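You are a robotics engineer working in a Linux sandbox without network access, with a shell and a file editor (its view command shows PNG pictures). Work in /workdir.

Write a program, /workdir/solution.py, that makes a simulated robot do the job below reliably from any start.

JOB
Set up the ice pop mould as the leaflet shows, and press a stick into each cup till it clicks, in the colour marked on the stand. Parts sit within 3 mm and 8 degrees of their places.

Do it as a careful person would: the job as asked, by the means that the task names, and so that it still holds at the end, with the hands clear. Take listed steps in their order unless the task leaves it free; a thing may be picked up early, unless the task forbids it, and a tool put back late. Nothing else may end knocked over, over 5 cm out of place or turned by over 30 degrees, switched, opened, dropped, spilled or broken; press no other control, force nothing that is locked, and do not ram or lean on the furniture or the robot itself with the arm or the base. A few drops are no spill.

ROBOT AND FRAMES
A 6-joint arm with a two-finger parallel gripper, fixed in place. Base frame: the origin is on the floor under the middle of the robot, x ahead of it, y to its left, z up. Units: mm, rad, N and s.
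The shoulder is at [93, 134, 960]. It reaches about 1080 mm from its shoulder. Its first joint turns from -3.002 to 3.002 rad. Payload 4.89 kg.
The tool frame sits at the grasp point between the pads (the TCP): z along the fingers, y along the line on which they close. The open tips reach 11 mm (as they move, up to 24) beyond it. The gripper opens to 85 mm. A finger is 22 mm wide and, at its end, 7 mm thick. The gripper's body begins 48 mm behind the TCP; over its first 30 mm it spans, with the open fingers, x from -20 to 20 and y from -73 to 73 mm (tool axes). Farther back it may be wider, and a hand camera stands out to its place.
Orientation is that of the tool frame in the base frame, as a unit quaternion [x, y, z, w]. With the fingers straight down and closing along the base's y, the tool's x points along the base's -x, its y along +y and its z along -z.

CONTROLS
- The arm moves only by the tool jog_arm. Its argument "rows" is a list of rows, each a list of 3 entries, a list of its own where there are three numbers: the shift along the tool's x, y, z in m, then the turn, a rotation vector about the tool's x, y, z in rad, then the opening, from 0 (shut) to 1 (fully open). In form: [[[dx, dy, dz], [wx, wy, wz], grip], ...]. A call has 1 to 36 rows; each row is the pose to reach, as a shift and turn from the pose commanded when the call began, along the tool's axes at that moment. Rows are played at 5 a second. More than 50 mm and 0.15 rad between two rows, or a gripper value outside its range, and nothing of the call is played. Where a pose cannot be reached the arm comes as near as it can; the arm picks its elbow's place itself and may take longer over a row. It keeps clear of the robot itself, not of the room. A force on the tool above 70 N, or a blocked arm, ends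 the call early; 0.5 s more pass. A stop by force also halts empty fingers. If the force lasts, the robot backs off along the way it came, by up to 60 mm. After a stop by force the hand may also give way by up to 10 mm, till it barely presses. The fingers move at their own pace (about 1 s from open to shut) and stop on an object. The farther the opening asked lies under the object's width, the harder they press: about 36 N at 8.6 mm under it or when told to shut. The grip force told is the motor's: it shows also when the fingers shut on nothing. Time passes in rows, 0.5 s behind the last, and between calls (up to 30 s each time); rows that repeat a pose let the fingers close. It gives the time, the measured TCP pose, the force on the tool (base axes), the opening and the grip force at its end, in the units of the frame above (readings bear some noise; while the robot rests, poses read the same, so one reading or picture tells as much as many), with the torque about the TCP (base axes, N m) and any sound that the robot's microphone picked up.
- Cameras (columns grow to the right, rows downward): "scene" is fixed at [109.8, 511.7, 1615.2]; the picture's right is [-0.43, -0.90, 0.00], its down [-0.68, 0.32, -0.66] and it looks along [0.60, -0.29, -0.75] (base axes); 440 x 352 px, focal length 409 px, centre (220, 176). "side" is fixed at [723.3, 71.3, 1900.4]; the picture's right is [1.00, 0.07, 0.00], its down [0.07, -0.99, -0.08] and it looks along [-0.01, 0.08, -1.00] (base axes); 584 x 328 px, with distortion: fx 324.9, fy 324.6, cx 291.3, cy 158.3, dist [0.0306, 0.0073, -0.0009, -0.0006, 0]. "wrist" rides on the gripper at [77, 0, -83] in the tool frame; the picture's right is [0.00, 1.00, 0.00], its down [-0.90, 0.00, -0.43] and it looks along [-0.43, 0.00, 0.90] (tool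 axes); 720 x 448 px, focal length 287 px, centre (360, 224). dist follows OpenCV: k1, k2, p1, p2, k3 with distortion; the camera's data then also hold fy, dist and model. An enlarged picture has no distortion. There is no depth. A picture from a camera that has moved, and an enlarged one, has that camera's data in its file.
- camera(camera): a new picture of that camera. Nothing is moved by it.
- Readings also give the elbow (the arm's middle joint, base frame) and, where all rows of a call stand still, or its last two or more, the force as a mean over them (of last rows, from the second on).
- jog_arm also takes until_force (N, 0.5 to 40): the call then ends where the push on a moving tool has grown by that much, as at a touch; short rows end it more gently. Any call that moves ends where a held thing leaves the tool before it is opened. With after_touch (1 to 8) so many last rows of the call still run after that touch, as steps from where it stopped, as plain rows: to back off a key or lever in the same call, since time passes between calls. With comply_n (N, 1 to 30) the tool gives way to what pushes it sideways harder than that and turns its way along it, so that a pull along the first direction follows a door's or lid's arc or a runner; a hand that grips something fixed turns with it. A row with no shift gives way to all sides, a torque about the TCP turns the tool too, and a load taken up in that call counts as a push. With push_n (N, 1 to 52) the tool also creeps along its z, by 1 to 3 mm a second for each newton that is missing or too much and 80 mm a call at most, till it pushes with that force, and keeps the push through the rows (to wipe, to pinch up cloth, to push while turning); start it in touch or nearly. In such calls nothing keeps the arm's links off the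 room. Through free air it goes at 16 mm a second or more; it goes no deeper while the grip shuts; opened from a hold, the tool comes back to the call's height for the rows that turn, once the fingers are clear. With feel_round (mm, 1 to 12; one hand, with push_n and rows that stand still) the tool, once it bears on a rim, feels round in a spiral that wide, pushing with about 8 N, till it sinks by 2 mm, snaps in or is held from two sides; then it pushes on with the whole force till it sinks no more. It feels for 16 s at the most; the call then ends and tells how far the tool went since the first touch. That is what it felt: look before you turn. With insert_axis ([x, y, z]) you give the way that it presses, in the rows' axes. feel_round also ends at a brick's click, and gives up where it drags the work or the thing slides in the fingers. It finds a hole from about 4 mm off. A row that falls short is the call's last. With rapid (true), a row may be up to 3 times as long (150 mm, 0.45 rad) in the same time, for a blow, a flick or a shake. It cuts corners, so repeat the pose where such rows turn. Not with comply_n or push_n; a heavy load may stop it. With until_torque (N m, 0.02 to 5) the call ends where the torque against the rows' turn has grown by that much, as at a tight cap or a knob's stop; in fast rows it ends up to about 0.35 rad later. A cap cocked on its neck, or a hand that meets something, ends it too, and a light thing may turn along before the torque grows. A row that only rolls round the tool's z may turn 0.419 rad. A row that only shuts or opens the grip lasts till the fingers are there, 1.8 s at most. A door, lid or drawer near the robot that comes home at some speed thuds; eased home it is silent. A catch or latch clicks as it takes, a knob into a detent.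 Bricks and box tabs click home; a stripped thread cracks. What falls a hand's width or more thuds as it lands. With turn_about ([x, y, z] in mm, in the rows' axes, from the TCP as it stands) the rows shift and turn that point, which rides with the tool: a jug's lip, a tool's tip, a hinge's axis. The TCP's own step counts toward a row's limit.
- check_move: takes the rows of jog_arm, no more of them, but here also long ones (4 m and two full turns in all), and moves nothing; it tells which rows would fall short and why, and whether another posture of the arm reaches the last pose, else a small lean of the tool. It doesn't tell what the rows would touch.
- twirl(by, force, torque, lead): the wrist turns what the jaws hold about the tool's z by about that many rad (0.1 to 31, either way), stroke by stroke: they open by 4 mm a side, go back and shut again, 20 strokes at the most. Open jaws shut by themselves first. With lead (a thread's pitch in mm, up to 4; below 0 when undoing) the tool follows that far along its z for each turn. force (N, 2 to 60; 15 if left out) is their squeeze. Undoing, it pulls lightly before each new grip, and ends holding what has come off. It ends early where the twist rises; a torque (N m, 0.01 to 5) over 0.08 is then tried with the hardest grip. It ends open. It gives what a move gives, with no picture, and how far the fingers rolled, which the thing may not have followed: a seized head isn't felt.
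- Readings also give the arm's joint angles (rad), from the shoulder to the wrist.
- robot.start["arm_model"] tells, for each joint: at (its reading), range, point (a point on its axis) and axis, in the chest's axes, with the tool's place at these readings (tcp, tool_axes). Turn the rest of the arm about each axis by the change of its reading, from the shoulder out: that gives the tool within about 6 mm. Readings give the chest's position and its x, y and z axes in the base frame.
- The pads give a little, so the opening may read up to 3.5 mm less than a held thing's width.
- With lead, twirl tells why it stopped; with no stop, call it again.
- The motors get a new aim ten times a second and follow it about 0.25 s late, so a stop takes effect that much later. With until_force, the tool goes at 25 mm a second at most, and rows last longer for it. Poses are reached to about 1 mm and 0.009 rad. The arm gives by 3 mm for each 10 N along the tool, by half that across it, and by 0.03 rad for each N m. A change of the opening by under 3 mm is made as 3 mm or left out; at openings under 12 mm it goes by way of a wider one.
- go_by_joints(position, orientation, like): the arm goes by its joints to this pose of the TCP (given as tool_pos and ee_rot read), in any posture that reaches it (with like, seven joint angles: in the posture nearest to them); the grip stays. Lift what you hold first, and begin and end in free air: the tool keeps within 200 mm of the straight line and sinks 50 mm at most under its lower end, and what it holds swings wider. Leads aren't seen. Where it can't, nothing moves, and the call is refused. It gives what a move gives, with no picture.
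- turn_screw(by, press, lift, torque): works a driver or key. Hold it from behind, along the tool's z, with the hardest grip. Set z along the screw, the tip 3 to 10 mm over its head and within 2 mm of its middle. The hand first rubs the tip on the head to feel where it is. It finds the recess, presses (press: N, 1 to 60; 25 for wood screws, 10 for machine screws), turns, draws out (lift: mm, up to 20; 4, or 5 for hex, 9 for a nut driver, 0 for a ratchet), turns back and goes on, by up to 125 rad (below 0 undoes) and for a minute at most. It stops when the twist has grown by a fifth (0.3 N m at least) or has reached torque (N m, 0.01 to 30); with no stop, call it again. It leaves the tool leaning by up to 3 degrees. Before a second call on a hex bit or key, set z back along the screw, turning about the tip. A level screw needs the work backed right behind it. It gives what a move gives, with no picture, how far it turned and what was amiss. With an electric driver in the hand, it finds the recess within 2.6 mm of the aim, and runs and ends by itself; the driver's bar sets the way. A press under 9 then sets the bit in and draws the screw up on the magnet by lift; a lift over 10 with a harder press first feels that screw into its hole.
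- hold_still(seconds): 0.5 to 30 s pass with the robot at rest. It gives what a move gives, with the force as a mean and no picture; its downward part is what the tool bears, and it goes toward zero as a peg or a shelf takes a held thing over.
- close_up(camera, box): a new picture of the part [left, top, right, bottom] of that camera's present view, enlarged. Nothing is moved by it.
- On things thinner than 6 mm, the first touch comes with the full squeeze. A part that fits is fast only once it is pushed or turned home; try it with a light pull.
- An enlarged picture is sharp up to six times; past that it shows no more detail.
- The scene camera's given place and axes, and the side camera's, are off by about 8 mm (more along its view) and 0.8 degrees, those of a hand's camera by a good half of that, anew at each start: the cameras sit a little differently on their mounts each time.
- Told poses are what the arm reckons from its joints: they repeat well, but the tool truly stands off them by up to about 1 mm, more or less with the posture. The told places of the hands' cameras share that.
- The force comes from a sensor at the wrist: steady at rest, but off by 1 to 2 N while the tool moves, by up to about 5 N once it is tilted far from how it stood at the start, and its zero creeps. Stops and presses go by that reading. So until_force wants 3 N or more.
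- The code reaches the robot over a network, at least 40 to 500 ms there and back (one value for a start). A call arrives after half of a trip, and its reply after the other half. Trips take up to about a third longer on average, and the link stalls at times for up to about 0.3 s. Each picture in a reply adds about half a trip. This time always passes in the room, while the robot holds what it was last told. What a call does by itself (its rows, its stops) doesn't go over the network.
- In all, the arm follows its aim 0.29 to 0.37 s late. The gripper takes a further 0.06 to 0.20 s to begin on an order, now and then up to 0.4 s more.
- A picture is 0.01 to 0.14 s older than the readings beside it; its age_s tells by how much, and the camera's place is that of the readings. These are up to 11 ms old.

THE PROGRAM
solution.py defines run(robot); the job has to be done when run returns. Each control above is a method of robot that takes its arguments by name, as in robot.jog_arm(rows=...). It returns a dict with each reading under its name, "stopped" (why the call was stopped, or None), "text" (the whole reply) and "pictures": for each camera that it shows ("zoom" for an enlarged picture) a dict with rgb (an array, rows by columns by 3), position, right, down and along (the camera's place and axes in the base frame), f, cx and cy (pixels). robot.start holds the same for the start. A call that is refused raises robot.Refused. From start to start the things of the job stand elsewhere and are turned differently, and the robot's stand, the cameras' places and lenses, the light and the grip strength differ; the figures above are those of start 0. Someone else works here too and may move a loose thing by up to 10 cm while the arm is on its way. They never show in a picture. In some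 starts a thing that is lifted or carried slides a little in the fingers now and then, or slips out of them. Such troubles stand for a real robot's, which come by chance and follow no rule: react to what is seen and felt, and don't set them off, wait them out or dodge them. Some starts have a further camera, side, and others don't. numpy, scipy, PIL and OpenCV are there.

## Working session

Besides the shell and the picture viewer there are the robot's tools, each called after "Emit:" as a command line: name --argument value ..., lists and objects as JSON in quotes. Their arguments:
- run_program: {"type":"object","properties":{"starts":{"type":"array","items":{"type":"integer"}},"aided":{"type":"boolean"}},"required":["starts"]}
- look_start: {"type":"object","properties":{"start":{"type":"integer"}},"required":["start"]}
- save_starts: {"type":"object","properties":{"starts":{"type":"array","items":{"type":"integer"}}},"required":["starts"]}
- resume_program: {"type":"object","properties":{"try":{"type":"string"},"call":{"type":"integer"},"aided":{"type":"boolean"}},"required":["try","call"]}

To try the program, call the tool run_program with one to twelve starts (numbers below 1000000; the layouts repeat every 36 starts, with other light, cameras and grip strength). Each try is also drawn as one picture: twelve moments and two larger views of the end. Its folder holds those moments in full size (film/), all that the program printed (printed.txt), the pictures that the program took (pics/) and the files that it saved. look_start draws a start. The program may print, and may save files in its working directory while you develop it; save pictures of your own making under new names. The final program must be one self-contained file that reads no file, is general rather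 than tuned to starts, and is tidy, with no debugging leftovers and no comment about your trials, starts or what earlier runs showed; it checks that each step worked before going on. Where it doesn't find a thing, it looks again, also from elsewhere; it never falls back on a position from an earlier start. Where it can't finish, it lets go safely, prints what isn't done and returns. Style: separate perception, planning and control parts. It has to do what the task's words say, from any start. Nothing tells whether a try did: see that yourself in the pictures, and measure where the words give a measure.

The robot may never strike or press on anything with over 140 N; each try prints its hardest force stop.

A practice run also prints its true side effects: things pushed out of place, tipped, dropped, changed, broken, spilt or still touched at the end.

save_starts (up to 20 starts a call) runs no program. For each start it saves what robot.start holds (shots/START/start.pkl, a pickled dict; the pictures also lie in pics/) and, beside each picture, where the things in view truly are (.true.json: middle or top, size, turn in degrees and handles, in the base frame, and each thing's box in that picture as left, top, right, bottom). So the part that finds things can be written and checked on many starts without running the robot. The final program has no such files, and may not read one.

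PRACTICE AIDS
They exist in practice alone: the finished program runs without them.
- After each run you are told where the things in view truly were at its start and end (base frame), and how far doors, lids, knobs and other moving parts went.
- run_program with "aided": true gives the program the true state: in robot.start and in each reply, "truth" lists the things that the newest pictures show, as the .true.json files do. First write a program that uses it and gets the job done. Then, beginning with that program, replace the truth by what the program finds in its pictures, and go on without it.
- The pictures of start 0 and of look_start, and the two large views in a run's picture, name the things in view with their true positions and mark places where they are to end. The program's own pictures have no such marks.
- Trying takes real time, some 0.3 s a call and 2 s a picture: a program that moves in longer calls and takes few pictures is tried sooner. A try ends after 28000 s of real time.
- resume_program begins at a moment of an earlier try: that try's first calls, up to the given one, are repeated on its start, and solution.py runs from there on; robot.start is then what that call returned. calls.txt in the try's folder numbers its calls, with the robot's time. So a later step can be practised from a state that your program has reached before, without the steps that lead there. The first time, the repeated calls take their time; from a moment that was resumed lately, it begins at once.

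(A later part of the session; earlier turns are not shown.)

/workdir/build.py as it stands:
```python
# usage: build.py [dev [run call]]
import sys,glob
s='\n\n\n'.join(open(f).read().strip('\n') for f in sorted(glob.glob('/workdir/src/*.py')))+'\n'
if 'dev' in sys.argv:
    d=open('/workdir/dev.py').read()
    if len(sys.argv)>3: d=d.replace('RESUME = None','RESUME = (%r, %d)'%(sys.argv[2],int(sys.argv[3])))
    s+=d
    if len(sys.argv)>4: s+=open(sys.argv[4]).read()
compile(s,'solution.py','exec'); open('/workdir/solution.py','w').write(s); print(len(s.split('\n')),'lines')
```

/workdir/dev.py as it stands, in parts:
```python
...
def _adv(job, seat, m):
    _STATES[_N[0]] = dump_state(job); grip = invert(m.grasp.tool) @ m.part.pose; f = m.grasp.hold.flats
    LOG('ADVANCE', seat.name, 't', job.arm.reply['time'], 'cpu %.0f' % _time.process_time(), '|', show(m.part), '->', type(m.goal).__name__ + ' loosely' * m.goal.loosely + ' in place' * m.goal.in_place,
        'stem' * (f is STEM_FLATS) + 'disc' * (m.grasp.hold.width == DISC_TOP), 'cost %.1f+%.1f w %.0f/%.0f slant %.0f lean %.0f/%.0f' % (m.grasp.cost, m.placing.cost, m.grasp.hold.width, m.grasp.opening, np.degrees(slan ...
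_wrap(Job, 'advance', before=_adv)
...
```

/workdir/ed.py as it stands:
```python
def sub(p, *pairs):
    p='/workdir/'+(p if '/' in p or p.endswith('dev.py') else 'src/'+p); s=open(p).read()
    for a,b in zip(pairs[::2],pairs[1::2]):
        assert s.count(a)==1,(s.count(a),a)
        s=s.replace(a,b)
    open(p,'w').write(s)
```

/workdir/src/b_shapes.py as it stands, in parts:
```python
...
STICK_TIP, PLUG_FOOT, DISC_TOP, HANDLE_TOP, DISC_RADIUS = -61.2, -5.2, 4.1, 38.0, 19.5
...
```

```bash
cd /workdir && python3 - <<'E'
from ed import sub
sub('dev.py', "'disc' * (m.grasp.hold.width == DISC_TOP)", "'disc' * bool(m.grasp.hold.width == DISC_TOP)")
E
python3 build.py dev && cat src/g_plan.py
```

```text
2275 lines
# ======================================================================================
# Planning: how to take a part
# ======================================================================================

BACK_OFF = 50.0         # the hand comes in, and leaves, along its own axis over this length
PAD_HALF = 11.0
RELEASE_PLAY = 9.0      # the fingers open by this much to let go
BROAD_GRIP = 14.0       # below this opening, a stick's handle is held by its broad faces
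STEEP = rad(35)         # up to this slant, a grip counts as one from above

# For each place of holding, the directions that may come to lie along the closing line, and the widths there.
HANDLE_FLATS = ((Y, 2 * HANDLE_HALF[1]), (X, 2 * HANDLE_HALF[0]))
STEM_FLATS = ((Y, 2 * STEM_HALF[1]), (X, 2 * STEM_HALF[0]))
RAIL_FLATS = ((Y, 2 * RAIL_HALF[1]),)


@dataclasses.dataclass
class Hold:
    """A way to hold a part, in the part's frame."""
    point: tuple
    axes: np.ndarray
    width: float            # of the part between the pads
    depth: float            # how far the finger tips may go beyond the point
    cost: float
    flats: tuple = ()

    @property
    def widest(self):
        """The width between the pads if the part is rolled the worst way."""
        return max(self.width, np.linalg.norm([width for _, width in self.flats]))

    @property
    def shut_width(self):
        """The width at which the fingers come to rest, having turned the part onto its nearest flat."""
        return min(self.flats, key=lambda flat: flat[1] / ((flat[0] @ self.axes[:, 1]) ** 2 + 1e-9),
                   default=(Y, self.width))[1]

    def settled(self, grip, opening):
        """A part's pose in the tool once the pads have turned it flat between them, and the doubt that is left."""
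        flat, width = min(self.flats, key=lambda flat: abs(flat[1] - 1 - opening), default=(Y, np.inf))
        if not -3.5 < opening - width < 1.5:
            return grip, NEAR
        direction, point = grip[:3, :3] @ flat, apply(grip, self.point)
        axis = np.cross(direction, np.copysign(1, direction[1]) * Y)
        swing = turn(unit(axis) * np.arccos(min(abs(direction[1]), 1)))
        return pose(point * (1, 0, 1)) @ swing @ pose(-point) @ grip, np.r_[2.5 - flat, 0.02 + 0.03 * flat]


@dataclasses.dataclass
class Grasp:
    hold: Hold
    tool: np.ndarray
    opening: float          # of the fingers on the way in
    cost: float


def slant_of(grip):
    """The angle between the fingers and a held part's downward axis; grip is its pose in the tool."""
    return np.arccos(np.clip(-grip[2, 2], -1, 1))


def jaw_axes(roll, slant, bank=0.0):
    """Tool axes in a part's frame: closing along heading(roll), and slanted off straight down."""
    approach = np.sin(slant) * np.cross(Z, heading(roll)) - np.cos(slant) * Z
    return np.column_stack([np.cross(heading(roll), approach), heading(roll), approach]) @ turn(bank * X)[:3, :3]


def rolls_of(part, step):
    """Turns about a part's axis; on a lying part, the first of them is level."""
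    level = np.arctan2(part.pose[2, 0], -part.pose[2, 1]) if is_lying(part) else 0.0
    return level + rad(np.arange(0, 360, step))


def rail_holds(part):
    for x, slant, bank, depth in itertools.product((0, -25, 25, -55, 55, -80, 80), range(-50, 51, 10),
                                                   (0, -4, 4, -8, 8), (8.0, 3.5)):
        yield Hold((x, 0, 0), jaw_axes(np.pi / 2, rad(slant), rad(bank)), 2 * RAIL_HALF[1], depth,
                   (x / 45) ** 2 + (bank / 6) ** 2, RAIL_FLATS)


def cup_holds(part):
    for roll, slant in itertools.product(rolls_of(part, 15), rad(np.arange(0, 150, 10))):
        if slant < rad(75):
            yield Hold((0, 0, 77), jaw_axes(roll, slant), 2 * COLLAR_RADIUS, 5.0, 0.0)
        if slant > rad(45):
            yield Hold((0, 0, 45), jaw_axes(roll, slant), 29.0, 9.0, 0.5)


def handle_hold(roll, slant, z):
    across = np.abs(heading(roll)[:2])
    twist = np.arctan2(*across)
    depth = (z - DISC_TOP - 1.5 - PAD_HALF * np.sin(slant)) / max(np.cos(slant), 0.01)
    return Hold((0, 0, z), jaw_axes(roll, slant), 2 * (HANDLE_HALF - 1) @ across + 2, min(depth, 14),
                0.8 * np.sin(2 * twist) ** 2 + 1.2 * np.sin(twist) ** 2 + 0.03 * (z - 20), HANDLE_FLATS)


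def end_hold(roll, slant, aside):
    """By the handle's very end, with only one edge of the pads on it."""
    hold = handle_hold(roll, slant, 31)
    outward = hold.axes[:, 0] * np.sign(hold.axes[2, 0])
    return dataclasses.replace(hold, point=hold.point + aside * outward, cost=hold.cost + aside / 4)


def stem_hold(roll, slant, z, depth=7.0):
    across = np.abs(heading(roll)[:2])
    return Hold((0, 0, z), jaw_axes(roll, slant), 2 * STEM_HALF @ across, depth, 2 - z / 50 - across[0] / 2, STEM_FLATS)


def rim_hold(roll, bank=0.0):
    axes = np.column_stack([np.cross(Z, -heading(roll)), Z, -heading(roll)]) @ turn(bank * X)[:3, :3]
    return Hold(DISC_RADIUS * heading(roll) + DISC_TOP / 2 * Z, axes, DISC_TOP, 5.0, 3.5 + 8 * abs(bank))


def stick_holds(part):
    """By the handle; and, only to move a stick that lies badly, by the stem or by the disc's rim."""
    for roll, slant in itertools.product(rolls_of(part, 15), rad(np.arange(0, 160, 7.5))):
        yield from (handle_hold(roll, slant, z) for z in ((20, 28) if slant < rad(100) else (27,)))
        yield from (stem_hold(roll, slant, z) for z in (-25, -42) if slant > rad(75))
    yield from map(rim_hold, rolls_of(part, 7.5))


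def last_resort_holds(part):
    """Closely spaced holds at the outermost places of a stick that is hard to get at."""
    for roll in rolls_of(part, 4):
        yield from (rim_hold(roll, bank) for bank in rad([-16, -12, -8, -4, 4, 8, 12, 16]))
        yield from (stem_hold(roll, slant, z, 5.0) for slant in rad(np.arange(30, 166, 3)) for z in (-47, -55))
        yield from (end_hold(roll, slant, aside) for slant in rad(np.arange(60, 166, 3)) for aside in (0, 4, 8))


HOLDS = dict(rail=rail_holds, cup=cup_holds, stick=stick_holds)


def grasps_on(part, holds):
    """Grasps from above, each as deep as the surface under the part allows. It is hard to see
    how a lying part is rolled, so the fingers had better open for the worst case."""
    grasps = []
    for hold in holds(part):
        point, axes = apply(part.pose, hold.point), part.pose[:3, :3] @ hold.axes
        if axes[2, 2] > -0.4 or abs(axes[2, 1]) > 0.8:
            continue
        roomy = hold.widest if is_lying(part) else hold.width
        for opening, extra in {hold.width + 7: 2.5, roomy + 7: 0.8, roomy + 14: 0.0}.items():
            corner = PAD_HALF * abs(axes[2, 0]) + (opening / 2 + 7.5) * abs(axes[2, 1])
            depths = {min(hold.depth, (point[2] - floor - 1.8 - corner) / -axes[2, 2]) for floor in (0, BOARD_TOP)}
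            for depth in (depth for depth in depths if depth >= 1):
                tool = pose(point + (depth - finger_tip(hold.width)) * axes[:, 2], axes)
                cost = hold.cost + extra + 2 * np.exp(-depth / 3)
                grasps += [Grasp(hold, side, 2 * round(opening / 2), cost) for side in (tool, tool * (-1, -1, 1, 1))]
    return grasps


def followed(grasp, part, before):
    """The tool pose of a grasp that was planned when the part was thought to be at another pose."""
    anchor = np.multiply(grasp.hold.point, (part.kind == "rail", 0, 1))
    old, new = apply(before, anchor), apply(part.pose, anchor)
    if is_lying(part) or part.kind != "stick":
        new[2] = old[2]
    a, b = (T[:2, 2 if is_lying(part) else 0] for T in (before, part.pose))
    swing = wrap(np.arctan2(b[1], b[0]) - np.arctan2(a[1], a[0]), np.pi)
    return pose(new) @ turn(swing * Z) @ pose(-old) @ grasp.tool


def with_ways_out(tools, lift):
    """For each tool pose: itself, backed off along its axis, and lifted straight up."""
    return np.stack([tools, tools @ shift(z=-BACK_OFF), shift(z=lift) @ tools], axis=1)


@dataclasses.dataclass
class Margins:
    """How near to its limits the arm may go. A plan leaves room for what turns out otherwise."""
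    share: float            # of the margins at the joints
    lean: float             # of the fingers, from straight down
    gap: float              # to other things


PLANNED, NEEDED = Margins(1.0, rad(80), 0.8), Margins(0.6, rad(88), -1.2)


def posture_costs(space, stages, margins=PLANNED):
    """The joint angles for sets of tool poses, and what each set costs; inf where out of reach."""
    joints = space.joints(stages.reshape(-1, 4, 4)).reshape(stages.shape[:2] + (6,))
    lean = np.arccos(np.clip(-stages[:, 0, 2, 2], -1, 1))
    costs = (lean / rad(50)) ** 2 + 4 * np.exp(-joints[..., 2].min(1) / 0.25)
    usable = space.allowed(joints, margins.share).all(1) & (np.ptp(joints[..., 5], axis=1) < 1) & (lean < margins.lean)
    return joints, np.where(usable, costs, np.inf)


def clearance_costs(space, joints, opening, width, bodies, margins=PLANNED):
    """What it costs to pass this near to other things, open on the way in and shut on the way up."""
    there, backed, lifted = np.moveaxis(joints, 1, 0)
    least = np.full(len(joints), FAR)
    for postures, openings in ((there, opening), (there, width), ((2 * there + backed) / 3, opening),
                               (backed, opening), ((there + lifted) / 2, width)):
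        left = np.flatnonzero(least > margins.gap)
        gaps = space.gaps(postures[left], np.broadcast_to(openings, len(joints))[left], bodies)
        gaps[:, 0] = np.where(gaps[:, 0] > margins.gap, FAR, -FAR)
        least[left] = np.minimum(least[left], gaps.min(1))
    return np.where(least > margins.gap, 2.5 * np.exp(-(least - 1) / 3.5), np.inf)


def lift_for(part):
    """How far a part has to go straight up to come free."""
    return 70.0 if part.kind == "stick" and not is_lying(part) else 40.0


def usable_grasps(space, part, others, holds, extra_cost=lambda grasp: 0.0):
    """The grasps that the arm can make, the best first."""
    grasps = grasps_on(part, holds)
    for grasp in grasps:
        grasp.cost += extra_cost(grasp)
    grasps = [grasp for grasp in grasps if np.isfinite(grasp.cost)]
    if not grasps:
        return []
    joints, costs = posture_costs(space, with_ways_out(np.array([grasp.tool for grasp in grasps]), lift_for(part)))
    left = np.flatnonzero(np.isfinite(costs))
    openings, widths = np.array([(grasp.opening, 2 * round(grasp.hold.width / 2)) for grasp in grasps])[left].T
    costs[left] += clearance_costs(space, joints[left], openings, widths, others)
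    costs[left] += np.where(space.gaps(joints[left, 0], widths + 4, [part])[:, 2] > 0.3, 0, np.inf)
    for grasp, cost in zip(grasps, costs):
        grasp.cost += cost
    return sorted((grasp for grasp in grasps if np.isfinite(grasp.cost)), key=lambda grasp: grasp.cost)


# ======================================================================================
# Planning: where to put a part
# ======================================================================================

MOST_ATTEMPTS = 10      # moves for one seat


@dataclasses.dataclass(eq=False)
class Seat:
    """A part's place in the mould, and the seats that have to be filled before it."""
    name: str
    kind: str
    place: np.ndarray       # in the stand's frame
    column: int = None
    supports: tuple = ()
    part: Body = None
    clicked: bool = False
    squared: bool = False   # whether the pads held the stick's handle by its broad faces as it went in
    attempts: int = 0
    setbacks: int = 0

    def _offset(self, part, stand):
        return invert(stand.pose @ self.place) @ part.pose

    def fits(self, part, stand):
        """Whether a part is seen in this place. Pegs, holes and plugs centre it better than it can be
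        seen; but a stick turns freely, unless the pads have squared it."""
        off = self._offset(part, stand)
        turned = 0.0 if self.kind == "cup" else abs(wrap(yaw_of(off), np.pi))
        return np.linalg.norm(off[:3, 3]) < 6 and tilt_of(off) < rad(7) and turned < rad(10 if self.squared else 4)

    def harbours(self, part, stand):
        """Whether a stick stands with its stem in this seat's cup."""
        off = self._offset(part, stand)
        return (self.kind == part.kind == "stick" and tilt_of(off) < rad(30) and off[2, 3] < -STICK_TIP - 10
                and np.linalg.norm(apply(off, -off[2, 3] * Z)[:2]) < CUP_BORE)


def leaflet_steps():
    """The seats of the mould, step by step as the leaflet lists them."""
    rows, columns = (("back", ROW_Y), ("front", -ROW_Y)), list(enumerate(zip(("left", "middle", "right"), CUP_XS)))
    rail_top = WALL_TOP + 2 * RAIL_HALF[2]
    rails = [Seat(f"{row} rail", "rail", shift(0, y, rail_top - RAIL_HALF[2])) for row, y in rows]
    cups = [[Seat(f"{row} {side} cup", "cup", shift(x, y, rail_top - COLLAR_FOOT), column, (rail,))
             for column, (side, x) in columns] for (row, y), rail in zip(rows, rails)]
    sticks = [[Seat(cup.name.replace("cup", "stick"), "stick", cup.place @ shift(z=CUP_HEIGHT), cup.column, (cup,))
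               for cup in row] for row in cups]
    return [rails] + cups + sticks


def turned_about(places, count):
    turns = [turn(yaw * Z) for yaw in np.arange(count) * 2 * np.pi / count]
    return np.reshape([place @ each for place in places for each in turns], (-1, 4, 4))


class ToSeat:
    """The goal of putting a part in its place. Loosely, a stick is only stood in its cup, turned
    any way; in place, it stands there already and is only turned and pressed."""

    def __init__(self, seat, stand, loosely=False, in_place=False):
        self.seat, self.stand, self.loosely, self.in_place = seat, stand, loosely, in_place
        self.lift = dict(rail=26.0, cup=82.0, stick=72.0)[seat.kind]

    @property
    def place(self):
        return self.stand.pose @ self.seat.place

    def suits(self, slant, width):
        """What a grip costs for this goal; inf where it will not do. Held from the side by its
        narrow faces, a stick pivots too easily to be pressed home."""
        if self.seat.kind == "rail":
            return (slant / rad(20)) ** 2
        by_edges = self.seat.kind == "stick" and width > BROAD_GRIP and not self.loosely
        return 2 * (slant / rad(65)) ** 2 if slant < (STEEP if self.in_place or by_edges else rad(77)) else np.inf

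    def places(self, part, grip, others):
        """Poses at which to let go of the part, and their costs."""
        if part.kind != "cup" and not self.loosely:
            return turned_about([self.place], 2), np.zeros(2)
        drops, costs = ((9, 18, 28), (0, 0.4, 0.8)) if self.loosely else ((0, 3, 6, 9), (0, 0.75, 1.5, 2.25))
        return turned_about([self.place @ shift(z=drop) for drop in drops], 24), np.repeat(costs, 24)


RESTING_TILT = dict(cup=rad(85), stick=rad(107))
FOOTPRINT = dict(cup=60.0, stick=45.0)      # the ground has to be level this far round a part


class ToParking:
    """The goal of putting a part down on free ground, so that it is easy to take again."""
    lift = 40.0
    loosely = in_place = False

    def __init__(self, scene, shoulder):
        self.scene, self.shoulder = scene, shoulder

    def suits(self, slant, width):
        return 0.0

    def _spots(self, kind):
        """Places that lie wholly on the board or wholly on the table, and well within reach."""
        spots = grid((-440, 441), (-135, 226), (0, 1), step=40.0).reshape(-1, 3)
        outside = np.maximum(np.abs(spots[:, 0]) - BOARD_X[1], np.abs(spots[:, 1] - np.mean(BOARD_Y)) - np.ptp(BOARD_Y) / 2)
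        spots[outside < 0, 2] = BOARD_TOP
        spots = apply(self.scene.board.pose, spots[np.abs(outside) > FOOTPRINT[kind]])
        reach = np.linalg.norm((spots - self.shoulder)[:, :2], axis=1)
        return spots[over_table(spots - FOOTPRINT[kind] * Y, self.scene.front) & (reach < 850)]

    def places(self, part, grip, others):
        """Poses at which to let go of the part, and their costs. A rail goes onto a pair of rests."""
        board = self.scene.board
        raised = [body for body in others if body is not board]
        if part.kind == "rail":
            poses, costs = turned_about([board.pose @ start for start in RAIL_STARTS], 2), np.zeros(4)
        else:
            raised.append(Body("fixtures", FIXTURES, board.pose))
            poses, costs = self._on_the_ground(part, grip, raised)
        balls = LOAD_BALLS[part.kind]
        clear = ball_gaps(apply(poses, balls[:, :3]), balls[:, 3], raised).min(1) > 8
        return np.concatenate([poses[clear], shift(z=5) @ poses[clear]]), np.r_[costs[clear], costs[clear] + 2]

    def _on_the_ground(self, part, grip, raised):
        upright = part.kind == "cup" and slant_of(grip) < rad(65)
        rest = np.eye(4)
        if not upright:
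            rests = turn(RESTING_TILT[part.kind] * Y) @ turned_about([np.eye(4)], 72)
            rest = rests[np.argmin((rests @ invert(grip))[:, 2, 2])]
        rest = shift(z=-apply(rest, part.shape.corners)[:, 2].min()) @ rest
        spots = self._spots(part.kind)
        room = np.min([body.gap(spots + 20 * Z) for body in raised], axis=0)
        best = np.argsort(-room.clip(max=130) + np.linalg.norm(spots, axis=1) / 20)[:10]
        poses = turned_about([pose(spot) for spot in spots[best]], 12) @ rest
        costs = np.repeat((130 - room[best].clip(max=130)) / 40, 12)
        if not upright:
            to_robot = unit((self.shoulder - poses[:, :3, 3])[:, :2])
            off = np.arccos(np.clip(np.sum(to_robot * unit(poses[:, :2, 2]), 1), -1, 1))
            costs += ((off - rad(35)) / rad(40)) ** 2
        return poses, costs


@dataclasses.dataclass
class Placing:
    goal: object
    part: np.ndarray        # the part's pose when it is let go
    tool: np.ndarray
    cost: float


def load_of(part, grip):
    """A held part as balls in the tool frame."""
    balls = LOAD_BALLS[part.kind]
    return np.column_stack([apply(grip, balls[:, :3]), balls[:, 3]])


def placings(space, part, grip, width, goal, others, hand, margins=PLANNED):
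    """The ways to let go of a held part at its goal, the best first. Short ways from the hand are preferred."""
    poses, costs = goal.places(part, grip, others)
    if not len(poses):
        return []
    tools = poses @ invert(grip)
    joints, posture = posture_costs(space, with_ways_out(tools, goal.lift), margins)
    way = np.abs(joints[:, 2] - space.joints(hand)).max(1)
    costs = costs + posture + np.nan_to_num(0.1 * way + 0.4 * np.minimum(way / 0.15, 1))
    if goal.in_place:
        costs[way > 2] = np.inf
    left = np.flatnonzero(np.isfinite(costs))
    costs[left] += clearance_costs(space, joints[left], width + RELEASE_PLAY, width, others, margins)
    return [Placing(goal, poses[i], tools[i], costs[i]) for i in np.argsort(costs) if np.isfinite(costs[i])]


# ======================================================================================
# Planning: the next move
# ======================================================================================

@dataclasses.dataclass
class Move:
    part: Body
    grasp: Grasp
    grip: np.ndarray        # the part's pose in the tool, as expected
    placing: Placing

    @property
    def goal(self):
        return self.placing.goal

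    @property
    def cost(self):
        return self.grasp.cost + self.placing.cost


class Planner:
    """Chooses the moves that build the mould, in the leaflet's order."""

    def __init__(self, space, scene, steps):
        self.space, self.scene, self.steps = space, scene, steps
        self.within_reach = set()       # sticks that can still be taken when the mould is built
        self.failed = []                # tool poses of grasps that led to a setback

    def open_seats(self):
        """The empty seats of the earliest step that is not done."""
        for step in self.steps:
            seats = [seat for seat in step if not seat.part and seat.attempts < MOST_ATTEMPTS
                     and all(support.part for support in seat.supports)]
            if seats:
                return sorted(seats, key=lambda seat: seat.setbacks // 2)
        return []

    def next_move(self, hand):
        """The seat to work for and the move to make, or None."""
        seats = self.open_seats()
        for seat in seats:
            move = self._fetching(hand) if seat is seats[0] else None
            move = move or self._toward(seat, hand)
            if move:
                return seat, move
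        return None

    def _fetching(self, hand):
        """A move that brings a stick nearer while the growing mould does not yet bar the way to it."""
        scene = self.scene
        built = [Body(seat.kind, SHAPES[seat.kind], scene.stand.pose @ seat.place) for seat in scene.seats]
        for part in scene.loose:
            if part.kind != "stick" or part in self.within_reach or part.parkings > 2 or self._harbour(part):
                continue
            grasps = usable_grasps(self.space, part, scene.obstacles(*scene.loose, *scene.seated) + built, stick_holds)
            if grasps and grasps[0].cost < 9:
                self.within_reach.add(part)
                continue
            move = self._best_move(part, ToParking(scene, self.space.shoulder), hand)
            if move and not (grasps and grasps[0].cost < move.grasp.cost + 1.5):
                return move
        return None

    def _harbour(self, part):
        return next((seat for seat in self.scene.seats if seat.harbours(part, self.scene.stand)), None)

    def _toward(self, seat, hand):
        """The move that leaves the least to do for this seat."""
        scene = self.scene
        parts = [part for part in scene.loose if part.kind == seat.kind
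                 and (part.kind != "stick" or part.tint == scene.marks[seat.column])]
        for part in parts:
            if self._harbour(part) is seat:
                return self._best_move(part, ToSeat(seat, scene.stand, in_place=True), hand)
        parts = sorted((part for part in parts if not self._harbour(part)),
                       key=lambda part: (is_lying(part), np.linalg.norm(part.pose[:2, 3])))
        best, least = None, np.inf
        for number, part in enumerate(parts):
            if best and number >= 2:
                break
            goals = [(ToSeat(seat, scene.stand), 0.0)]
            goals += [(ToSeat(seat, scene.stand, loosely=True), 3.0)] * (part.kind == "stick")
            goals += [(ToParking(scene, self.space.shoulder), (2.5 if part.kind == "rail" else 11.0) + 5 * part.parkings)]
            for goal, rest in goals:
                move = self._best_move(part, goal, hand) if rest + 1.5 < least else None
                if move and move.cost + rest < least:
                    best, least = move, move.cost + rest
        return best

    def _best_move(self, part, goal, hand):
        """The best way in which a part can be brought to a goal, or None."""
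        def extra_cost(grasp):
            failures = sum(alike(grasp.tool, tool, 25, 0.25) for tool in self.failed)
            return goal.suits(slant_of(grasp.hold.axes), grasp.hold.shut_width) + 2.5 * failures

        others, moves, tried = self.scene.obstacles(part), [], []
        grasps = usable_grasps(self.space, part, others, HOLDS[part.kind], extra_cost)
        if not grasps and part.kind == "stick" and isinstance(goal, ToParking):
            grasps = usable_grasps(self.space, part, others, last_resort_holds, extra_cost)
        for grasp in grasps:
            width = grasp.hold.shut_width
            grip, _ = grasp.hold.settled(invert(grasp.tool) @ part.pose, width)
            if any(alike(grip, other, 3, 0.05) for other in tried):
                continue
            tried.append(grip)
            found = placings(self.space, part, grip, width, goal, others, grasp.tool)
            moves += [Move(part, grasp, grip, placing) for placing in found[:1]]
            if len(moves) >= 6 or len(tried) >= 60:
                break
        return next((move for move in sorted(moves, key=lambda move: move.cost) if self._passable(move, hand)), None)

    def _passable(self, move, hand):
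        """Whether there are clear ways to the part, and on with it to its goal."""
        grasp, part, route = move.grasp, move.part, self.space.route
        if route(hand, grasp.tool @ shift(z=-BACK_OFF), grasp.opening, self.scene.obstacles()) is None:
            return False
        return move.goal.in_place or route(
            shift(z=lift_for(part)) @ grasp.tool, shift(z=move.goal.lift) @ move.placing.tool, grasp.hold.width,
            self.scene.obstacles(part), load_of(part, move.grip)) is not None
```

```bash
cd /workdir && cat src/h_arm.py src/i_survey.py src/j_hand.py src/k_job.py
```

```text
# ======================================================================================
# Control: the arm
# ======================================================================================

class Setback(Exception):
    """A step did not work out; the job looks again and plans anew."""


class SecondThought(Setback):
    """A close look has shown a part otherwise than was planned for; a new plan is enough."""


MAX_ROWS = 36


def paced(tools, step, angle=0.13):
    """Poses along a path, one for each row, starting and ending softly."""
    steps = np.array([step_between(a, b) for a, b in zip(tools, tools[1:])])
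    effort = np.maximum(np.linalg.norm(steps[:, :3], axis=1) / step, np.linalg.norm(steps[:, 3:], axis=1) / angle)
    progress = np.r_[0, np.cumsum(effort + 1e-9)]
    count = int(np.ceil(progress[-1]))
    speeds = np.r_[1 / 3, 2 / 3, np.ones(count - 2), 2 / 3, 1 / 3] if count > 2 else np.ones(count)
    places = np.interp(np.cumsum(speeds) / speeds.sum() * progress[-1], progress, np.arange(len(tools)))
    index = np.minimum(places.astype(int), len(steps) - 1)
    return [tools[i] @ nudge(steps[i] * (place - i)) for i, place in zip(index, places)]


class Arm:
    """Moves the arm, works the gripper and takes pictures. Poses are in the board's frame."""

    def __init__(self, robot, space):
        self.robot, self.space, self.lens = robot, space, Lens()
        self.reply = robot.start
        self.asked_opening = FULL_OPENING
        self.aim = self._reading()      # the commanded pose, in the base frame
        self.error = np.eye(4)          # how the tool stood off its aim at the latest picture
        self.latched = False            # whether a push fit was last heard going home, or coming out

    def _listen(self, reply):
        for sound in str(reply.get("heard")).lower().split(","):
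            self.latched = "click" in sound or "snap" in sound or (self.latched and "pop" not in sound)
        return reply

    def _reading(self):
        return pose(self.reply["tool_pos"], Rotation.from_quat(self.reply["ee_rot"]).as_matrix())

    @property
    def pose(self):
        """Where the tool is meant to be."""
        return invert(self.space.frame) @ self.aim @ self.error

    @property
    def opening(self):
        return self.reply["opening"]

    @property
    def holding(self):
        return self.opening > self.asked_opening + 1.2

    @property
    def push(self):
        """How hard the tool presses down."""
        return self.reply["ft_force"][2]

    def _row(self, step):
        return [(step[:3] / 1000).tolist(), step[3:].tolist(), float(np.clip(self.asked_opening / FULL_OPENING, 0, 1))]

    def play(self, tools, rest=0, **options):
        """Sends one row for each pose, then rests; tells whether all rows were played."""
        aims = [self.space.frame @ tool @ invert(self.error) for tool in list(tools) + [tools[-1]] * rest]
        for first in range(0, len(aims), MAX_ROWS):
            batch = aims[first:first + MAX_ROWS]
            rows = [self._row(step_between(self.aim, aim)) for aim in batch]
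            self.reply = self._listen(self.robot.jog_arm(rows=rows, **options))
            if self.reply["stopped"] and "until_force" in options:
                way, gone = step_between(self.aim, batch[-1]), step_between(self.aim, self._reading())
                self.aim = self.aim @ nudge(way * (gone[:3] @ way[:3]) / max(way[:3] @ way[:3], 1.0))
                return False
            if self.reply["stopped"] or distance(self._reading(), batch[-1]) > 15:
                self.aim, self.error = self._reading(), np.eye(4)
                return False
            self.aim = batch[-1]
        return True

    def follow(self, path, step=40.0):
        self.error = np.eye(4)
        return self.play(paced([self.pose] + list(path[1:]), step), rest=2)

    def move(self, tool, step=15.0, rest=0, **options):
        """A straight move."""
        return self.play(paced([self.pose, tool], step), rest, **options)

    def feel_down(self):
        """Presses down lightly and feels round in a small spiral till the held part sinks into its place."""
        self.reply = self.robot.jog_arm(rows=[self._row(np.zeros(6))] * 5, push_n=8, feel_round=5,
                                        insert_axis=(-self.aim[2, :3]).tolist())
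        self.aim, self.error = self._reading(), np.eye(4)

    def ease(self):
        """Stops pressing down, without leaving the place."""
        held_back = self._reading()[2, 3] - self.aim[2, 3]
        if held_back > 1:
            self.move(shift(z=held_back) @ self.pose, rest=1)

    def set_opening(self, opening):
        self.asked_opening = opening
        self.play([self.pose], rest=2)

    def look(self):
        picture = self._listen(self.robot.camera(camera="wrist"))["pictures"]["wrist"]
        view = View(picture, self.space.frame, self.lens, self.opening)
        self.error = invert(self.aim) @ self.space.frame @ view.tool
        return view
# ======================================================================================
# Control: looking round
# ======================================================================================

# Each overview: where the camera stands, what it looks at, and which way is up in the picture.
OVERVIEWS = [((-330, -140, 400), (-300, 20, 0), 90), ((0, -250, 330), (0, 0, 30), 90),
             ((290, -160, 400), (280, 10, 0), 90), ((250, 60, 400), (300, 40, 0), 0),
             ((60, 190, 400), (140, 50, 0), -40), ((-250, 170, 400), (-230, 30, 0), 200),
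             ((-40, 0, 420), (-40, 40, 0), 140)]
FIRST_LOOKS = [((-40, -120, 540), (0, 30, 0), 90), ((-200, -160, 560), (-60, 30, 0), 90)]
# Until the table has been seen, the arm keeps out of these boxes: the work, and all behind it.
UNSEEN = [Body("unseen", Shape(plain=[box((-500, 500), (-180, 300), (0, 150)),
                                      box((-500, 500), (300, 700), (0, 330))]), np.eye(4))]


class Surveyor:
    """Finds the board, sets the frame on it, and takes overviews of the table."""

    def __init__(self, arm):
        self.arm, self.space = arm, arm.space
        self.rounds = 0

    def _views_from(self, viewpoints, obstacles, offset=(0, 0, 0)):
        views = []
        for eye, target, roll in viewpoints:
            tool = overview_pose(self.space, np.add(eye, offset), target, rad(roll))
            path = None if tool is None else self.space.route(self.arm.pose, tool, self.arm.opening, obstacles)
            if path is not None and self.arm.follow(path):
                views.append(self.arm.look())
        return views

    def _reframe(self, board_pose, views, bodies=()):
        self.space.frame = self.space.frame @ board_pose
        for view in views:
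            view.told = invert(board_pose) @ view.told
        for body in bodies:
            body.pose = invert(board_pose) @ body.pose

    def _glances(self):
        """The pictures given at the start; then new ones, with the hand raised and swung to both sides."""
        yield [View(picture, np.eye(4), Lens()) for picture in self.arm.robot.start["pictures"].values()]
        raised = self.space.joints(shift(z=150) @ self.arm.pose)[0]
        for swing in (0.0, 0.5, -0.5, 1.0, -1.0):
            path = self.space.route(self.arm.pose, self.space.tools(raised + swing * np.eye(6)[0])[0], FULL_OPENING, [])
            if path is not None and self.arm.follow(path):
                yield [self.arm.look()]

    def _find_board(self):
        """Sets the frame roughly on the board."""
        for views in self._glances():
            found = [board for board in map(locate_board, views) if board is not None]
            if found:
                break
        else:
            raise Setback("the board is not to be seen")
        self._reframe(found[np.argmax(board_scorer(views)(np.array(found)))], views)
        higher = max(self.arm.pose[2, 3] + 130 - FIRST_LOOKS[0][0][2], 0)
        looks = self._views_from(FIRST_LOOKS, [], (0, 0, higher))
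        seeds = [shift(*place) for place in grid((-150, 151), (-150, 151), (-120, 151), step=20.0).reshape(-1, 3)]
        board = search(board_scorer(looks), np.array(seeds), (12, 12, 12, 0, 0, 0.05))
        self._reframe(board, [])

    def first_survey(self, seats):
        self._find_board()
        views = self._views_from(OVERVIEWS, UNSEEN)
        if len(views) < 3:
            raise Setback("the table cannot be looked over")
        self.arm.lens.gain = TABLE_COLOUR / table_colour(views)
        bodies = calibrate(views)
        if not bodies or bodies[0].kind != "board":
            raise Setback("the board does not look as it should")
        self._reframe(levelled(bodies[0].pose, bodies[0].pose[2, 3]), views, bodies)
        stands = [body for body in bodies if body.kind == "stand"] + [Body("stand", STAND, STAND_START, "white")]
        scene = Scene(seats, bodies[0], stands[0], [body for body in bodies if body.kind == "rail"], table_front(views))
        scene.update(views)
        return scene

    def survey(self, scene):
        """Looks the table over anew, from slightly other places each time."""
        self.rounds += 1
        scene.update(self._views_from(OVERVIEWS, scene.obstacles() + UNSEEN, 35 * heading(2.4 * self.rounds)))


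# ======================================================================================
# Control: taking and placing
# ======================================================================================

CLEAR_HEIGHT = 190.0
TOUCH = 5.0                                         # N; the push that counts as a touch
STEM_DRAG = 18.0                                    # N; more than the drag of a stem going into its cup
PRESS_FORCES = (14.0, 24.0, 34.0, 42.0)             # N
SURE_PRESS = 36.0                                   # N; more than any push fit needs
SQUEEZE = dict(rail=7.0, cup=4.0, stick=30.0)       # the opening asked lies this far under the width
PLAY = dict(rail=3.0, cup=4.0, stick=46.0)          # first touched lower than this, a part has found its place


class Hand:
    """Picks parts up and puts them down, checking each step by sight and touch."""

    def __init__(self, arm, scene):
        self.arm, self.space, self.scene = arm, arm.space, scene
        self.held = self.grip = None    # the part in the fingers, and its pose in the tool frame
        self.grip_doubt = NEAR
        self.lifted_from = None         # the tool's pose before the lift, while the part hangs free

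    def make(self, move, wary):
        """Carries a move out. If wary, it first makes sure of the things round the part, too."""
        self._take(move.part, move.grasp, wary)
        self.arm.latched = move.goal.in_place and move.goal.seat.clicked
        if not move.goal.in_place:
            self._lift()
            self._measure_grip(self.arm.look())
        self._put(move.goal)

    def put_away(self):
        """Lets go of whatever is still held, on free ground or where it came from, and rises."""
        if self.lifted_from is not None and self.arm.holding:
            with contextlib.suppress(Setback):
                self._put(ToParking(self.scene, self.space.shoulder))
        if self.lifted_from is not None and self.arm.holding:
            with contextlib.suppress(Setback):
                self._go(shift(z=lift_for(self.held) + 10) @ self.lifted_from)
            self.arm.move(shift(z=self.lifted_from[2, 3] - self.arm.pose[2, 3]) @ self.arm.pose, until_force=TOUCH)
        if self.held and self.arm.holding:
            self._let_go()
        self.held = self.lifted_from = None
        self._rise()

    def _go(self, tool):
        """Travels to a pose by a clear way."""
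        path = self._route(tool)
        if path is None:
            raise Setback("there is no clear way")
        if not self.arm.follow(path):
            raise Setback("the move was cut short")

    def _route(self, tool):
        load = load_of(self.held, self.grip) if self.held else None
        return self.space.route(self.arm.pose, tool, self.arm.opening, self.scene.obstacles(self.held), load)

    def _rise(self):
        """Brings the empty hand up, clear of all the work."""
        joints = self.space.raised(self.arm.pose, CLEAR_HEIGHT)
        if joints is not None and self.arm.pose[2, 3] < CLEAR_HEIGHT - 5:
            tool = self.space.tools(joints)[0]
            try:
                self._go(tool)
            except Setback:
                self.arm.move(tool, until_force=2 * TOUCH)

    def _take(self, part, grasp, wary):
        """Shuts the fingers on a part."""
        self.arm.set_opening(grasp.opening)
        self._go(grasp.tool @ shift(z=-BACK_OFF))
        tool = self._aim_at(part, grasp, wary)
        self.arm.move(tool @ shift(z=-BACK_OFF + 5))
        if not self.arm.move(tool, until_force=TOUCH):
            if distance(self.arm.pose, tool) > min(4, grasp.hold.depth - 2):
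                self.arm.move(tool @ shift(z=-BACK_OFF))
                raise Setback(f"the fingers met something on the way to a {part.kind}")
            self.arm.move(shift(z=0.8) @ self.arm.pose)
        self.arm.set_opening(max(grasp.hold.width - SQUEEZE[part.kind], 0))
        self.held, self.grip = part, invert(self.arm.pose) @ part.pose
        if not self.arm.holding:
            self._let_go(grasp.opening)
            raise Setback(f"the fingers shut beside a {part.kind}")
        self.grip, self.grip_doubt = grasp.hold.settled(self.grip, self.arm.opening)

    def _aim_at(self, part, grasp, wary):
        """Looks at the part from close by, and lets the planned grasp follow it."""
        scene, before, views, others = self.scene, part.pose, [self.arm.look()], self.scene.things(part)
        if not confirm(views, part, others, NEAR, nearby(views, part, others)):
            raise Setback(f"a {part.kind} is not where it was seen")
        if wary and any(is_missing(views, other, scene.things(other)) for other in scene.loose
                        if other is not part and distance(other.pose, grasp.tool) < 250):
            raise Setback("something near has been moved")
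        tool = followed(grasp, part, before)
        if not alike(tool, grasp.tool, 8, rad(15)):
            raise SecondThought(f"the {part.kind} lies otherwise than it seemed")
        return tool

    def _lift(self):
        start = self.arm.pose
        if not self.arm.move(shift(z=lift_for(self.held)) @ start, rest=2, until_force=2 * TOUCH):
            if self.arm.holding:
                self.arm.move(start, until_force=TOUCH)
            raise Setback(f"a {self.held.kind} did not come up")
        self.lifted_from = start

    def _measure_grip(self, view):
        """Finds how the part sits in the fingers, also after it has slid."""
        part, others = self.held, self.scene.things(self.held)
        part.pose = view.tool @ self.grip
        if not confirm([view], part, others, self.grip_doubt, nearby([view], part, others, view.tool[:3, 1])):
            raise Setback(f"the {part.kind} is not seen in the fingers")
        self.grip = invert(view.tool) @ part.pose

    def _placings(self, goal):
        return placings(self.space, self.held, self.grip, self.arm.opening, goal,
                        self.scene.obstacles(self.held), self.arm.pose, NEEDED)

    def _choose_placing(self, goal):
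        """The best way to the goal for the part as it is held, or else to a goal on the way there."""
        goals = [goal] if np.isfinite(goal.suits(slant_of(self.grip), self.arm.opening)) else []
        if isinstance(goal, ToSeat):
            goals += [ToSeat(goal.seat, goal.stand, loosely=True)] * (self.held.kind == "stick")
            goals += [ToParking(self.scene, self.space.shoulder)]
        for option in goals:
            for placing in self._placings(option)[:8]:
                if self._route(shift(z=option.lift) @ placing.tool) is not None:
                    return placing
        raise Setback(f"the {self.held.kind} cannot be put down as it is held")

    def _hover(self, goal):
        """Brings the held part over its goal, and corrects by sight till it hangs right."""
        for attempt in range(6):
            placing = self._choose_placing(goal)
            goal, above = placing.goal, shift(z=placing.goal.lift) @ placing.tool
            if attempt and alike(self.arm.pose, above, 5, 0.05):
                return placing
            self._go(above)
            view = self.arm.look()
            self._measure_grip(view)
            if isinstance(goal, ToSeat) and not self.scene.follow_mould(view):
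                raise Setback("the stand is not where it was seen")
        raise Setback(f"the {self.held.kind} keeps shifting in the fingers")

    def _has_sunk(self, placing):
        """Whether the held part is low enough to have found its place."""
        goal, play = placing.goal, 20.0
        if isinstance(goal, ToSeat):
            play = PLAY[self.held.kind] - goal.loosely * (placing.part[2, 3] - goal.place[2, 3])
        return self.arm.pose[2, 3] - placing.tool[2, 3] < play

    def _lower(self, goal):
        """Lowers the held part till it has found its place; after a miss it looks and tries again.
        A rail has little play on its pegs, and may have to feel for them."""
        for _ in range(4):
            placing = self._hover(goal)
            goal, above = placing.goal, shift(z=placing.goal.lift) @ placing.tool
            self.arm.move(above, rest=1)
            self.arm.move(shift(z=-1.5) @ placing.tool, step=5.0, until_force=TOUCH)
            if self.held.kind == "rail" and self.arm.holding and not self._has_sunk(placing):
                self.arm.feel_down()
            if not self.arm.holding:
                raise Setback(f"the {self.held.kind} slipped out")
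            if self._has_sunk(placing):
                self.lifted_from = None
                return placing
            self.arm.move(shift(z=above[2, 3] - self.arm.pose[2, 3]) @ self.arm.pose, rest=2)
        raise Setback(f"the {self.held.kind} does not go into its place")

    def _set_straight(self, goal):
        """Turns a stick that stands in its cup upright and the right way round, at its present height."""
        found = self._placings(goal)
        if not found:
            raise Setback("the stick cannot be turned as it is held")
        now = self.arm.pose @ self.grip
        way = step_between(now, shift(z=max(now[2, 3] - found[0].part[2, 3], 0)) @ found[0].part)
        path = [now @ nudge(share * way) @ invert(self.grip) for share in np.linspace(0, 1, 20)]
        if not self.arm.play(paced(path, 3.0), rest=1):
            raise Setback("the stick does not turn")
        return found[0]

    def _push_in(self, placing):
        """Pushes a stick into its cup and then, unless it is to stay loose, harder and harder till it clicks.
        The hardest pushes are kept for a grip from above; from the side, the stick would pivot in the fingers."""
        arm, tool, goal = self.arm, placing.tool, placing.goal
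        if arm.pose[2, 3] > tool[2, 3] + 4:
            arm.move(tool, step=5.0, until_force=STEM_DRAG)
        for force in PRESS_FORCES[:0 if goal.loosely else 2 if slant_of(self.grip) > STEEP else None]:
            if not arm.latched:
                arm.move(shift(z=-0.5 * force) @ tool, step=2.0, until_force=float(np.clip(force - arm.push, 3, 40)))
        arm.latched |= arm.push > SURE_PRESS
        goal.seat.squared = not goal.loosely and arm.opening < BROAD_GRIP
        arm.ease()

    def _let_go(self, opening=None):
        self.held.pose = self.arm.pose @ self.grip
        self.held = self.lifted_from = None
        self.arm.set_opening(opening or self.arm.opening + RELEASE_PLAY)
        self.arm.move(self.arm.pose @ shift(z=-BACK_OFF), rest=2, until_force=2 * TOUCH)

    def _put(self, goal):
        """Puts the held part down, and makes sure that it is there."""
        part, scene = self.held, self.scene
        placing = self._set_straight(goal) if goal.in_place else self._lower(goal)
        goal, seating = placing.goal, isinstance(placing.goal, ToSeat)
        if seating and part.kind == "stick":
            self._push_in(placing)
        self._let_go()
        views, others = [self.arm.look()], scene.things(part)
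        guesses = nearby(views, part, others)
        if seating:
            goal.seat.clicked = self.arm.latched
            guesses = itertools.chain([pose(goal.place[:3, 3], axes_from(Z, part.pose[:3, 0]))], guesses)
        if not confirm(views, part, others, NEAR, guesses):
            raise Setback(f"the {part.kind} is not seen where it was put")
        if seating and goal.seat.fits(part, scene.stand) and (part.kind != "stick" or goal.seat.clicked):
            scene.put_in(part, goal.seat)
        self._rise()
# ======================================================================================
# Control: the job
# ======================================================================================

MOST_SURVEYS = 3        # in a row, for a part that is not found or cannot be reached


class Job:
    """Works through the leaflet's steps. After any setback it looks again and plans anew."""

    def __init__(self, robot):
        self.robot, self.space = robot, Space(robot.start)
        self.arm = Arm(robot, self.space)
        self.surveyor = Surveyor(self.arm)
        self.steps = leaflet_steps()
        self.seats = [seat for step in self.steps for seat in step]
        self.scene = self.hand = self.planner = None
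        self.surveys = 0                # since the latest move

    def begin(self):
        self.scene = self.surveyor.first_survey(self.seats)
        self.hand = Hand(self.arm, self.scene)
        self.planner = Planner(self.space, self.scene, self.steps)
        self.surveys = 1

    def survey(self):
        self.surveyor.survey(self.scene)
        self.surveys += 1

    def advance(self, seat, move):
        """Makes one move toward filling the seat."""
        seat.attempts += 1
        move.part.parkings += isinstance(move.goal, ToParking)
        self.surveys = 0
        try:
            self.hand.make(move, wary=seat.setbacks < 2)
        except SecondThought:
            pass
        except (Setback, self.robot.Refused) as setback:
            print(f"{seat.name}: {setback}")
            seat.setbacks += 1
            self.planner.failed.append(move.grasp.tool)
            self.hand.put_away()
            self.survey()

    def work(self):
        """Fills the seats. The work is looked over before the first stick goes in, and at the end."""
        sticks_begun = False
        while (seats := self.planner.open_seats()) or not self.surveys:
            if not self.surveys and (not seats or seats[0].kind == "stick" and not sticks_begun):
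                self.survey()
                continue
            sticks_begun |= seats[0].kind == "stick"
            choice = self.planner.next_move(self.arm.pose)
            if choice:
                self.advance(*choice)
            elif self.surveys < MOST_SURVEYS:
                self.survey()
            else:
                for seat in seats:
                    print(f"{seat.name}: no way is found to bring a part there")
                    seat.attempts = MOST_ATTEMPTS

    def run(self):
        try:
            if not self.scene:
                self.begin()
            self.work()
        except Exception as error:      # whatever has gone wrong, the hand has to end empty and clear
            print(f"The job is given up: {error}")
            if self.hand:
                    self.hand.put_away()
        left = [seat.name for seat in self.seats if not seat.part]
        print(f"Not done: {', '.join(left)}." if left else "The mould is set up.")


def run(robot):
    Job(robot).run()
```

Emit:
run_program --starts '[4,5]' --aided true

```text
start 4: the program ran to its end; ended at 819 s after 346 calls; force stops 0; side effects: none; picture: runs/023_start4/film.png
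truly, at the start (base frame, mm): blue rail middle [584.0, 393.0, 766.0], turned -45.0 degrees; blue rail middle [902.0, 75.0, 766.0], turned -45.0 degrees; mould cup middle [520.0, 376.0, 790.0], turned -124.0 degrees; mould cup middle [412.0, 460.0, 781.0], turned 6.0 degrees; mould cup middle [520.0, 132.0, 781.0], turned -64.0 degrees; mould cup middle [383.0, 276.0, 781.0], turned -52.0 degrees; mould cup middle [327.0, 340.0, 781.0], turned 171.0 degrees; mould cup middle [558.0, 270.0, 790.0], turned -55.0 degrees; red pop stick middle [859.0, 11.0, 804.0], turned -45.0 degrees; yellow pop stick middle [719.0, -29.0, 763.0], turned 118.0 degrees; green pop stick middle [967.0, -75.0, 763.0], turned -103.0 degrees; red pop stick middle [916.0, -216.0, 763.0], turned 82.0 degrees; yellow pop stick middle [632.0, 24.0, 763.0], turned -11.0 degrees; green pop stick middle [777.0, -126.0, 763.0], turned 135.0 degrees; mould stand middle [672.0, 163.0, 794.0], turned -45.0 degrees; mould board middle [696.0, 188.0, 775.0], turned -45.0 degrees
truly, at the end (base frame, mm): blue rail middle [695.0, 185.0, 828.0], turned -45.0 degrees; blue rail middle [649.0, 139.0, 828.0], turned 135.0 degrees; mould cup middle [696.0, 185.0, 804.0], turned -164.0 degrees; mould cup middle [689.0, 98.0, 804.0], turned -14.0 degrees; mould cup middle [734.0, 146.0, 804.0], turned 41.0 degrees; mould cup middle [649.0, 138.0, 804.0], turned -100.0 degrees; mould cup middle [610.0, 179.0, 804.0], turned -126.0 degrees; mould cup middle [656.0, 224.0, 804.0], turned -63.0 degrees; red pop stick middle [656.0, 224.0, 834.0], turned -45.0 degrees; yellow pop stick middle [650.0, 138.0, 834.0], turned -45.0 degrees; green pop stick middle [735.0, 145.0, 834.0], turned -45.0 degrees;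 red pop stick middle [610.0, 180.0, 834.0], turned -45.0 degrees; yellow pop stick middle [696.0, 185.0, 834.0], turned -45.0 degrees; green pop stick middle [689.0, 98.0, 834.0], turned -44.0 degrees; mould stand middle [672.0, 162.0, 794.0], turned -45.0 degrees; mould board middle [697.0, 187.0, 775.0], turned -45.0 degrees
The mould is set up.

start 5: the program ran to its end; ended at 1126 s after 472 calls; force stops 0; side effects: none; picture: runs/023_start5/film.png
truly, at the start (base frame, mm): blue rail middle [584.0, 393.0, 766.0], turned -45.0 degrees; blue rail middle [902.0, 75.0, 766.0], turned -45.0 degrees; mould cup middle [356.0, 424.0, 781.0], turned 108.0 degrees; mould cup middle [457.0, 331.0, 790.0], turned 0.0 degrees; mould cup middle [469.0, 165.0, 781.0], turned -115.0 degrees; mould cup middle [470.0, 400.0, 790.0], turned -45.0 degrees; mould cup middle [444.0, 470.0, 781.0], turned 147.0 degrees; mould cup middle [757.0, 226.0, 790.0], turned -61.0 degrees; red pop stick middle [946.0, 125.0, 763.0], turned 90.0 degrees; yellow pop stick middle [724.0, -76.0, 763.0], turned -140.0 degrees; green pop stick middle [901.0, -135.0, 763.0], turned -109.0 degrees; red pop stick middle [950.0, -84.0, 762.0], turned 35.0 degrees; yellow pop stick middle [813.0, 57.0, 804.0], turned -45.0 degrees; green pop stick middle [780.0, -158.0, 763.0], turned -93.0 degrees; mould stand middle [672.0, 163.0, 794.0], turned -45.0 degrees; mould board middle [696.0, 188.0, 775.0], turned -45.0 degrees
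truly, at the end (base frame, mm): blue rail middle [692.0, 184.0, 828.0], turned -43.0 degrees; blue rail middle [648.0, 138.0, 828.0], turned -43.0 degrees; mould cup middle [648.0, 138.0, 804.0], turned 105.0 degrees; mould cup middle [650.0, 223.0, 804.0], turned -97.0 degrees; mould cup middle [733.0, 146.0, 804.0], turned -162.0 degrees; mould cup middle [608.0, 176.0, 804.0], turned 32.0 degrees; mould cup middle [691.0, 184.0, 804.0], turned 88.0 degrees; mould cup middle [292.0, 409.0, 781.0], turned 4.0 degrees; red pop stick middle [650.0, 223.0, 834.0], turned 137.0 degrees; yellow pop stick middle [647.0, 139.0, 833.0], turned 135.0 degrees; green pop stick middle [901.0, -135.0, 763.0], turned -109.0 degrees; red pop stick middle [608.0, 176.0, 834.0], turned -44.0 degrees; yellow pop stick middle [692.0, 184.0, 834.0], turned -43.0 degrees; green pop stick middle [733.0, 146.0, 834.0], turned -44.0 degrees; mould stand middle [670.0, 162.0, 794.0], turned -43.0 degrees; mould board middle [697.0, 187.0, 775.0], turned -45.0 degrees
back left cup: the cup does not go into its place
front right cup: no way is found to bring a part there
front left stick: the fingers met something on the way to a stick
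front left stick: a stick is not where it was seen
Not done: front right cup, front right stick.
```

```bash
cd /workdir && cat lg.sh && ./lg.sh 023_start5 | cut -c1-220
```

```text
#!/bin/bash
# lg.sh RUN [from to]
f=$(ls -d /workdir/runs/$1)/dev.log
if [ -z "$2" ]; then grep -E "ADVANCE|FALLBACK|SETBACK|NO MOVE|END|Error|thud|pop" $f | sed -e 's/ t [0-9.]* cpu [0-9]* |/ |/' -e 's/ADVANCE //' -e 's/  */ /g' | cut -c1-160; else awk -F'[][]' -v a=$2 -v b=$3 '($2>=a && $2<=b)' $f | grep -v "^\[[0-9]*\]       [a-z]" | sed -e 's/ t [0-9.]* / /' -e 's/  */ /g' -e "s/'until_force'://" | cut -c1-170; fi
[15] back rail | rail blue [-225.8 101.4 26. ] yaw 0.1 tilt 0.2 head 89 -> ToSeat cost 0.4+0.5 w 44/58 slant 0 lean 0/0
[32] front rail | rail blue [225.1 101.6 26.5] yaw -0.0 tilt 0.1 head -125 -> ToSeat cost 3.3+2.7 w 44/58 slant 4 lean 4/0
[69] back left cup | cup white [ 15.9 105.3 9.6] yaw 145.6 tilt 0.3 head 131 -> ToSeat cost 0.4+2.0 w 39/54 slant 0 lean 0/0
[99] SETBACK the cup does not go into its place
[122] back left cup | cup white [-271.6 -32.8 9.4] yaw 102.7 tilt 0.2 head 128 -> ToSeat cost 0.4+2.0 w 39/54 slant 0 lean 0/0
[138] back middle cup | cup white [-378.2 56.6 1.2] yaw 150.4 tilt 0.3 head 106 -> ToSeat cost 0.4+2.0 w 39/54 slant 0 lean 0/0
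[154] back right cup | cup white [-145.2 -142.1 0.5] yaw 109.3 tilt 0.4 head 126 -> ToSeat cost 0.4+2.1 w 39/54 slant 0 lean 0/0
[170] NO MOVE
[181] NO MOVE
[194] front left cup | cup white [-310.7 24.5 9.3] yaw 86.0 tilt 0.6 head 110 -> ToSeat cost 0.4+2.0 w 39/54 slant 0 lean 1/0
[210] front middle cup | cup white [-409. -38.5 -0.2] yaw -59.8 tilt 0.4 head 105 -> ToSeat cost 0.5+2.5 w 39/54 slant 10 lean 10/10
[226] NO MOVE
[237] NO MOVE
[250] NO MOVE
[263] NO MOVE
[263] back left stick | stick red [213.1 176.1 20.3] yaw 150.4 tilt 107.5 head 134 -> ToSeat loosely cost 5.7+2.9 w 15/32 slant 75 lean 36/75
[279] back left stick | stick red [-58. 29. 104.9] yaw 90.1 tilt 1.7 head 116 -> ToSeat in place cost 0.3+0.6 w 12/26 slant 0 lean 2/0
[289] back middle stick | stick yellow [175.2 25.4 77.2] yaw 1.5 tilt 1.0 head -93 -> ToSeat cost 0.2+1.0 w 12/26 slant 0 lean 1/0
[306] back right stick | stick green [ 305.7 -160.4 19.3] yaw 104.6 tilt 105.9 head -84 -> ToSeat cost 2.8+2.1 w 13/40 slant 45 lean 61/45
[325] front left stick | stick red [380.5 30.7 19.6] yaw -93.5 tilt 105.2 head 40 -> ToParking cost 1.1+0.7 w 17/40 slant 120 lean 15/13
[343] front left stick | stick red [-400. -15.7 18.6] yaw 64.0 tilt 107.0 head -120 -> ToSeat loosely cost 3.4+2.8 w 12/40 slant 75 lean 32/75
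[349] SETBACK the fingers met something on the way to a stick
[362] front left stick | stick red [-401.4 -17.1 14.3] yaw 68.5 tilt 104.3 head -121 -> ToSeat loosely cost 4.0+2.4 w 13/40 slant 67 lean 37/68
[365] SETBACK a stick is not where it was seen
[379] front middle stick | stick yellow [ 204.6 -142.6 20.5] yaw -107.0 tilt 107.4 head -94 -> ToSeat cost 2.8+1.7 w 13/40 slant 45 lean 62/45
[397] front left stick | stick red [-400.8 -16.9 15.5] yaw -46.6 tilt 106.7 head -122 -> ToParking stem cost 2.4+0.8 w 9/24 slant 120 lean 13/13
[413] front left stick | stick red [-399.5 25.7 17.6] yaw -120.2 tilt 106.7 head -120 -> ToParking cost 1.6+0.6 w 17/40 slant 97 lean 17/10
[429] front left stick | stick red [ -0.9 225.8 19.5] yaw -147.3 tilt 106.9 head -149 -> ToSeat loosely cost 7.7+2.9 w 17/24 slant 75 lean 35/75
[447] front left stick | stick red [-55.1 -36.2 118.3] yaw -87.3 tilt 1.0 head -101 -> ToSeat in place cost 0.0+1.2 w 12/26 slant 0 lean 1/0
[472] END cpu 186
```

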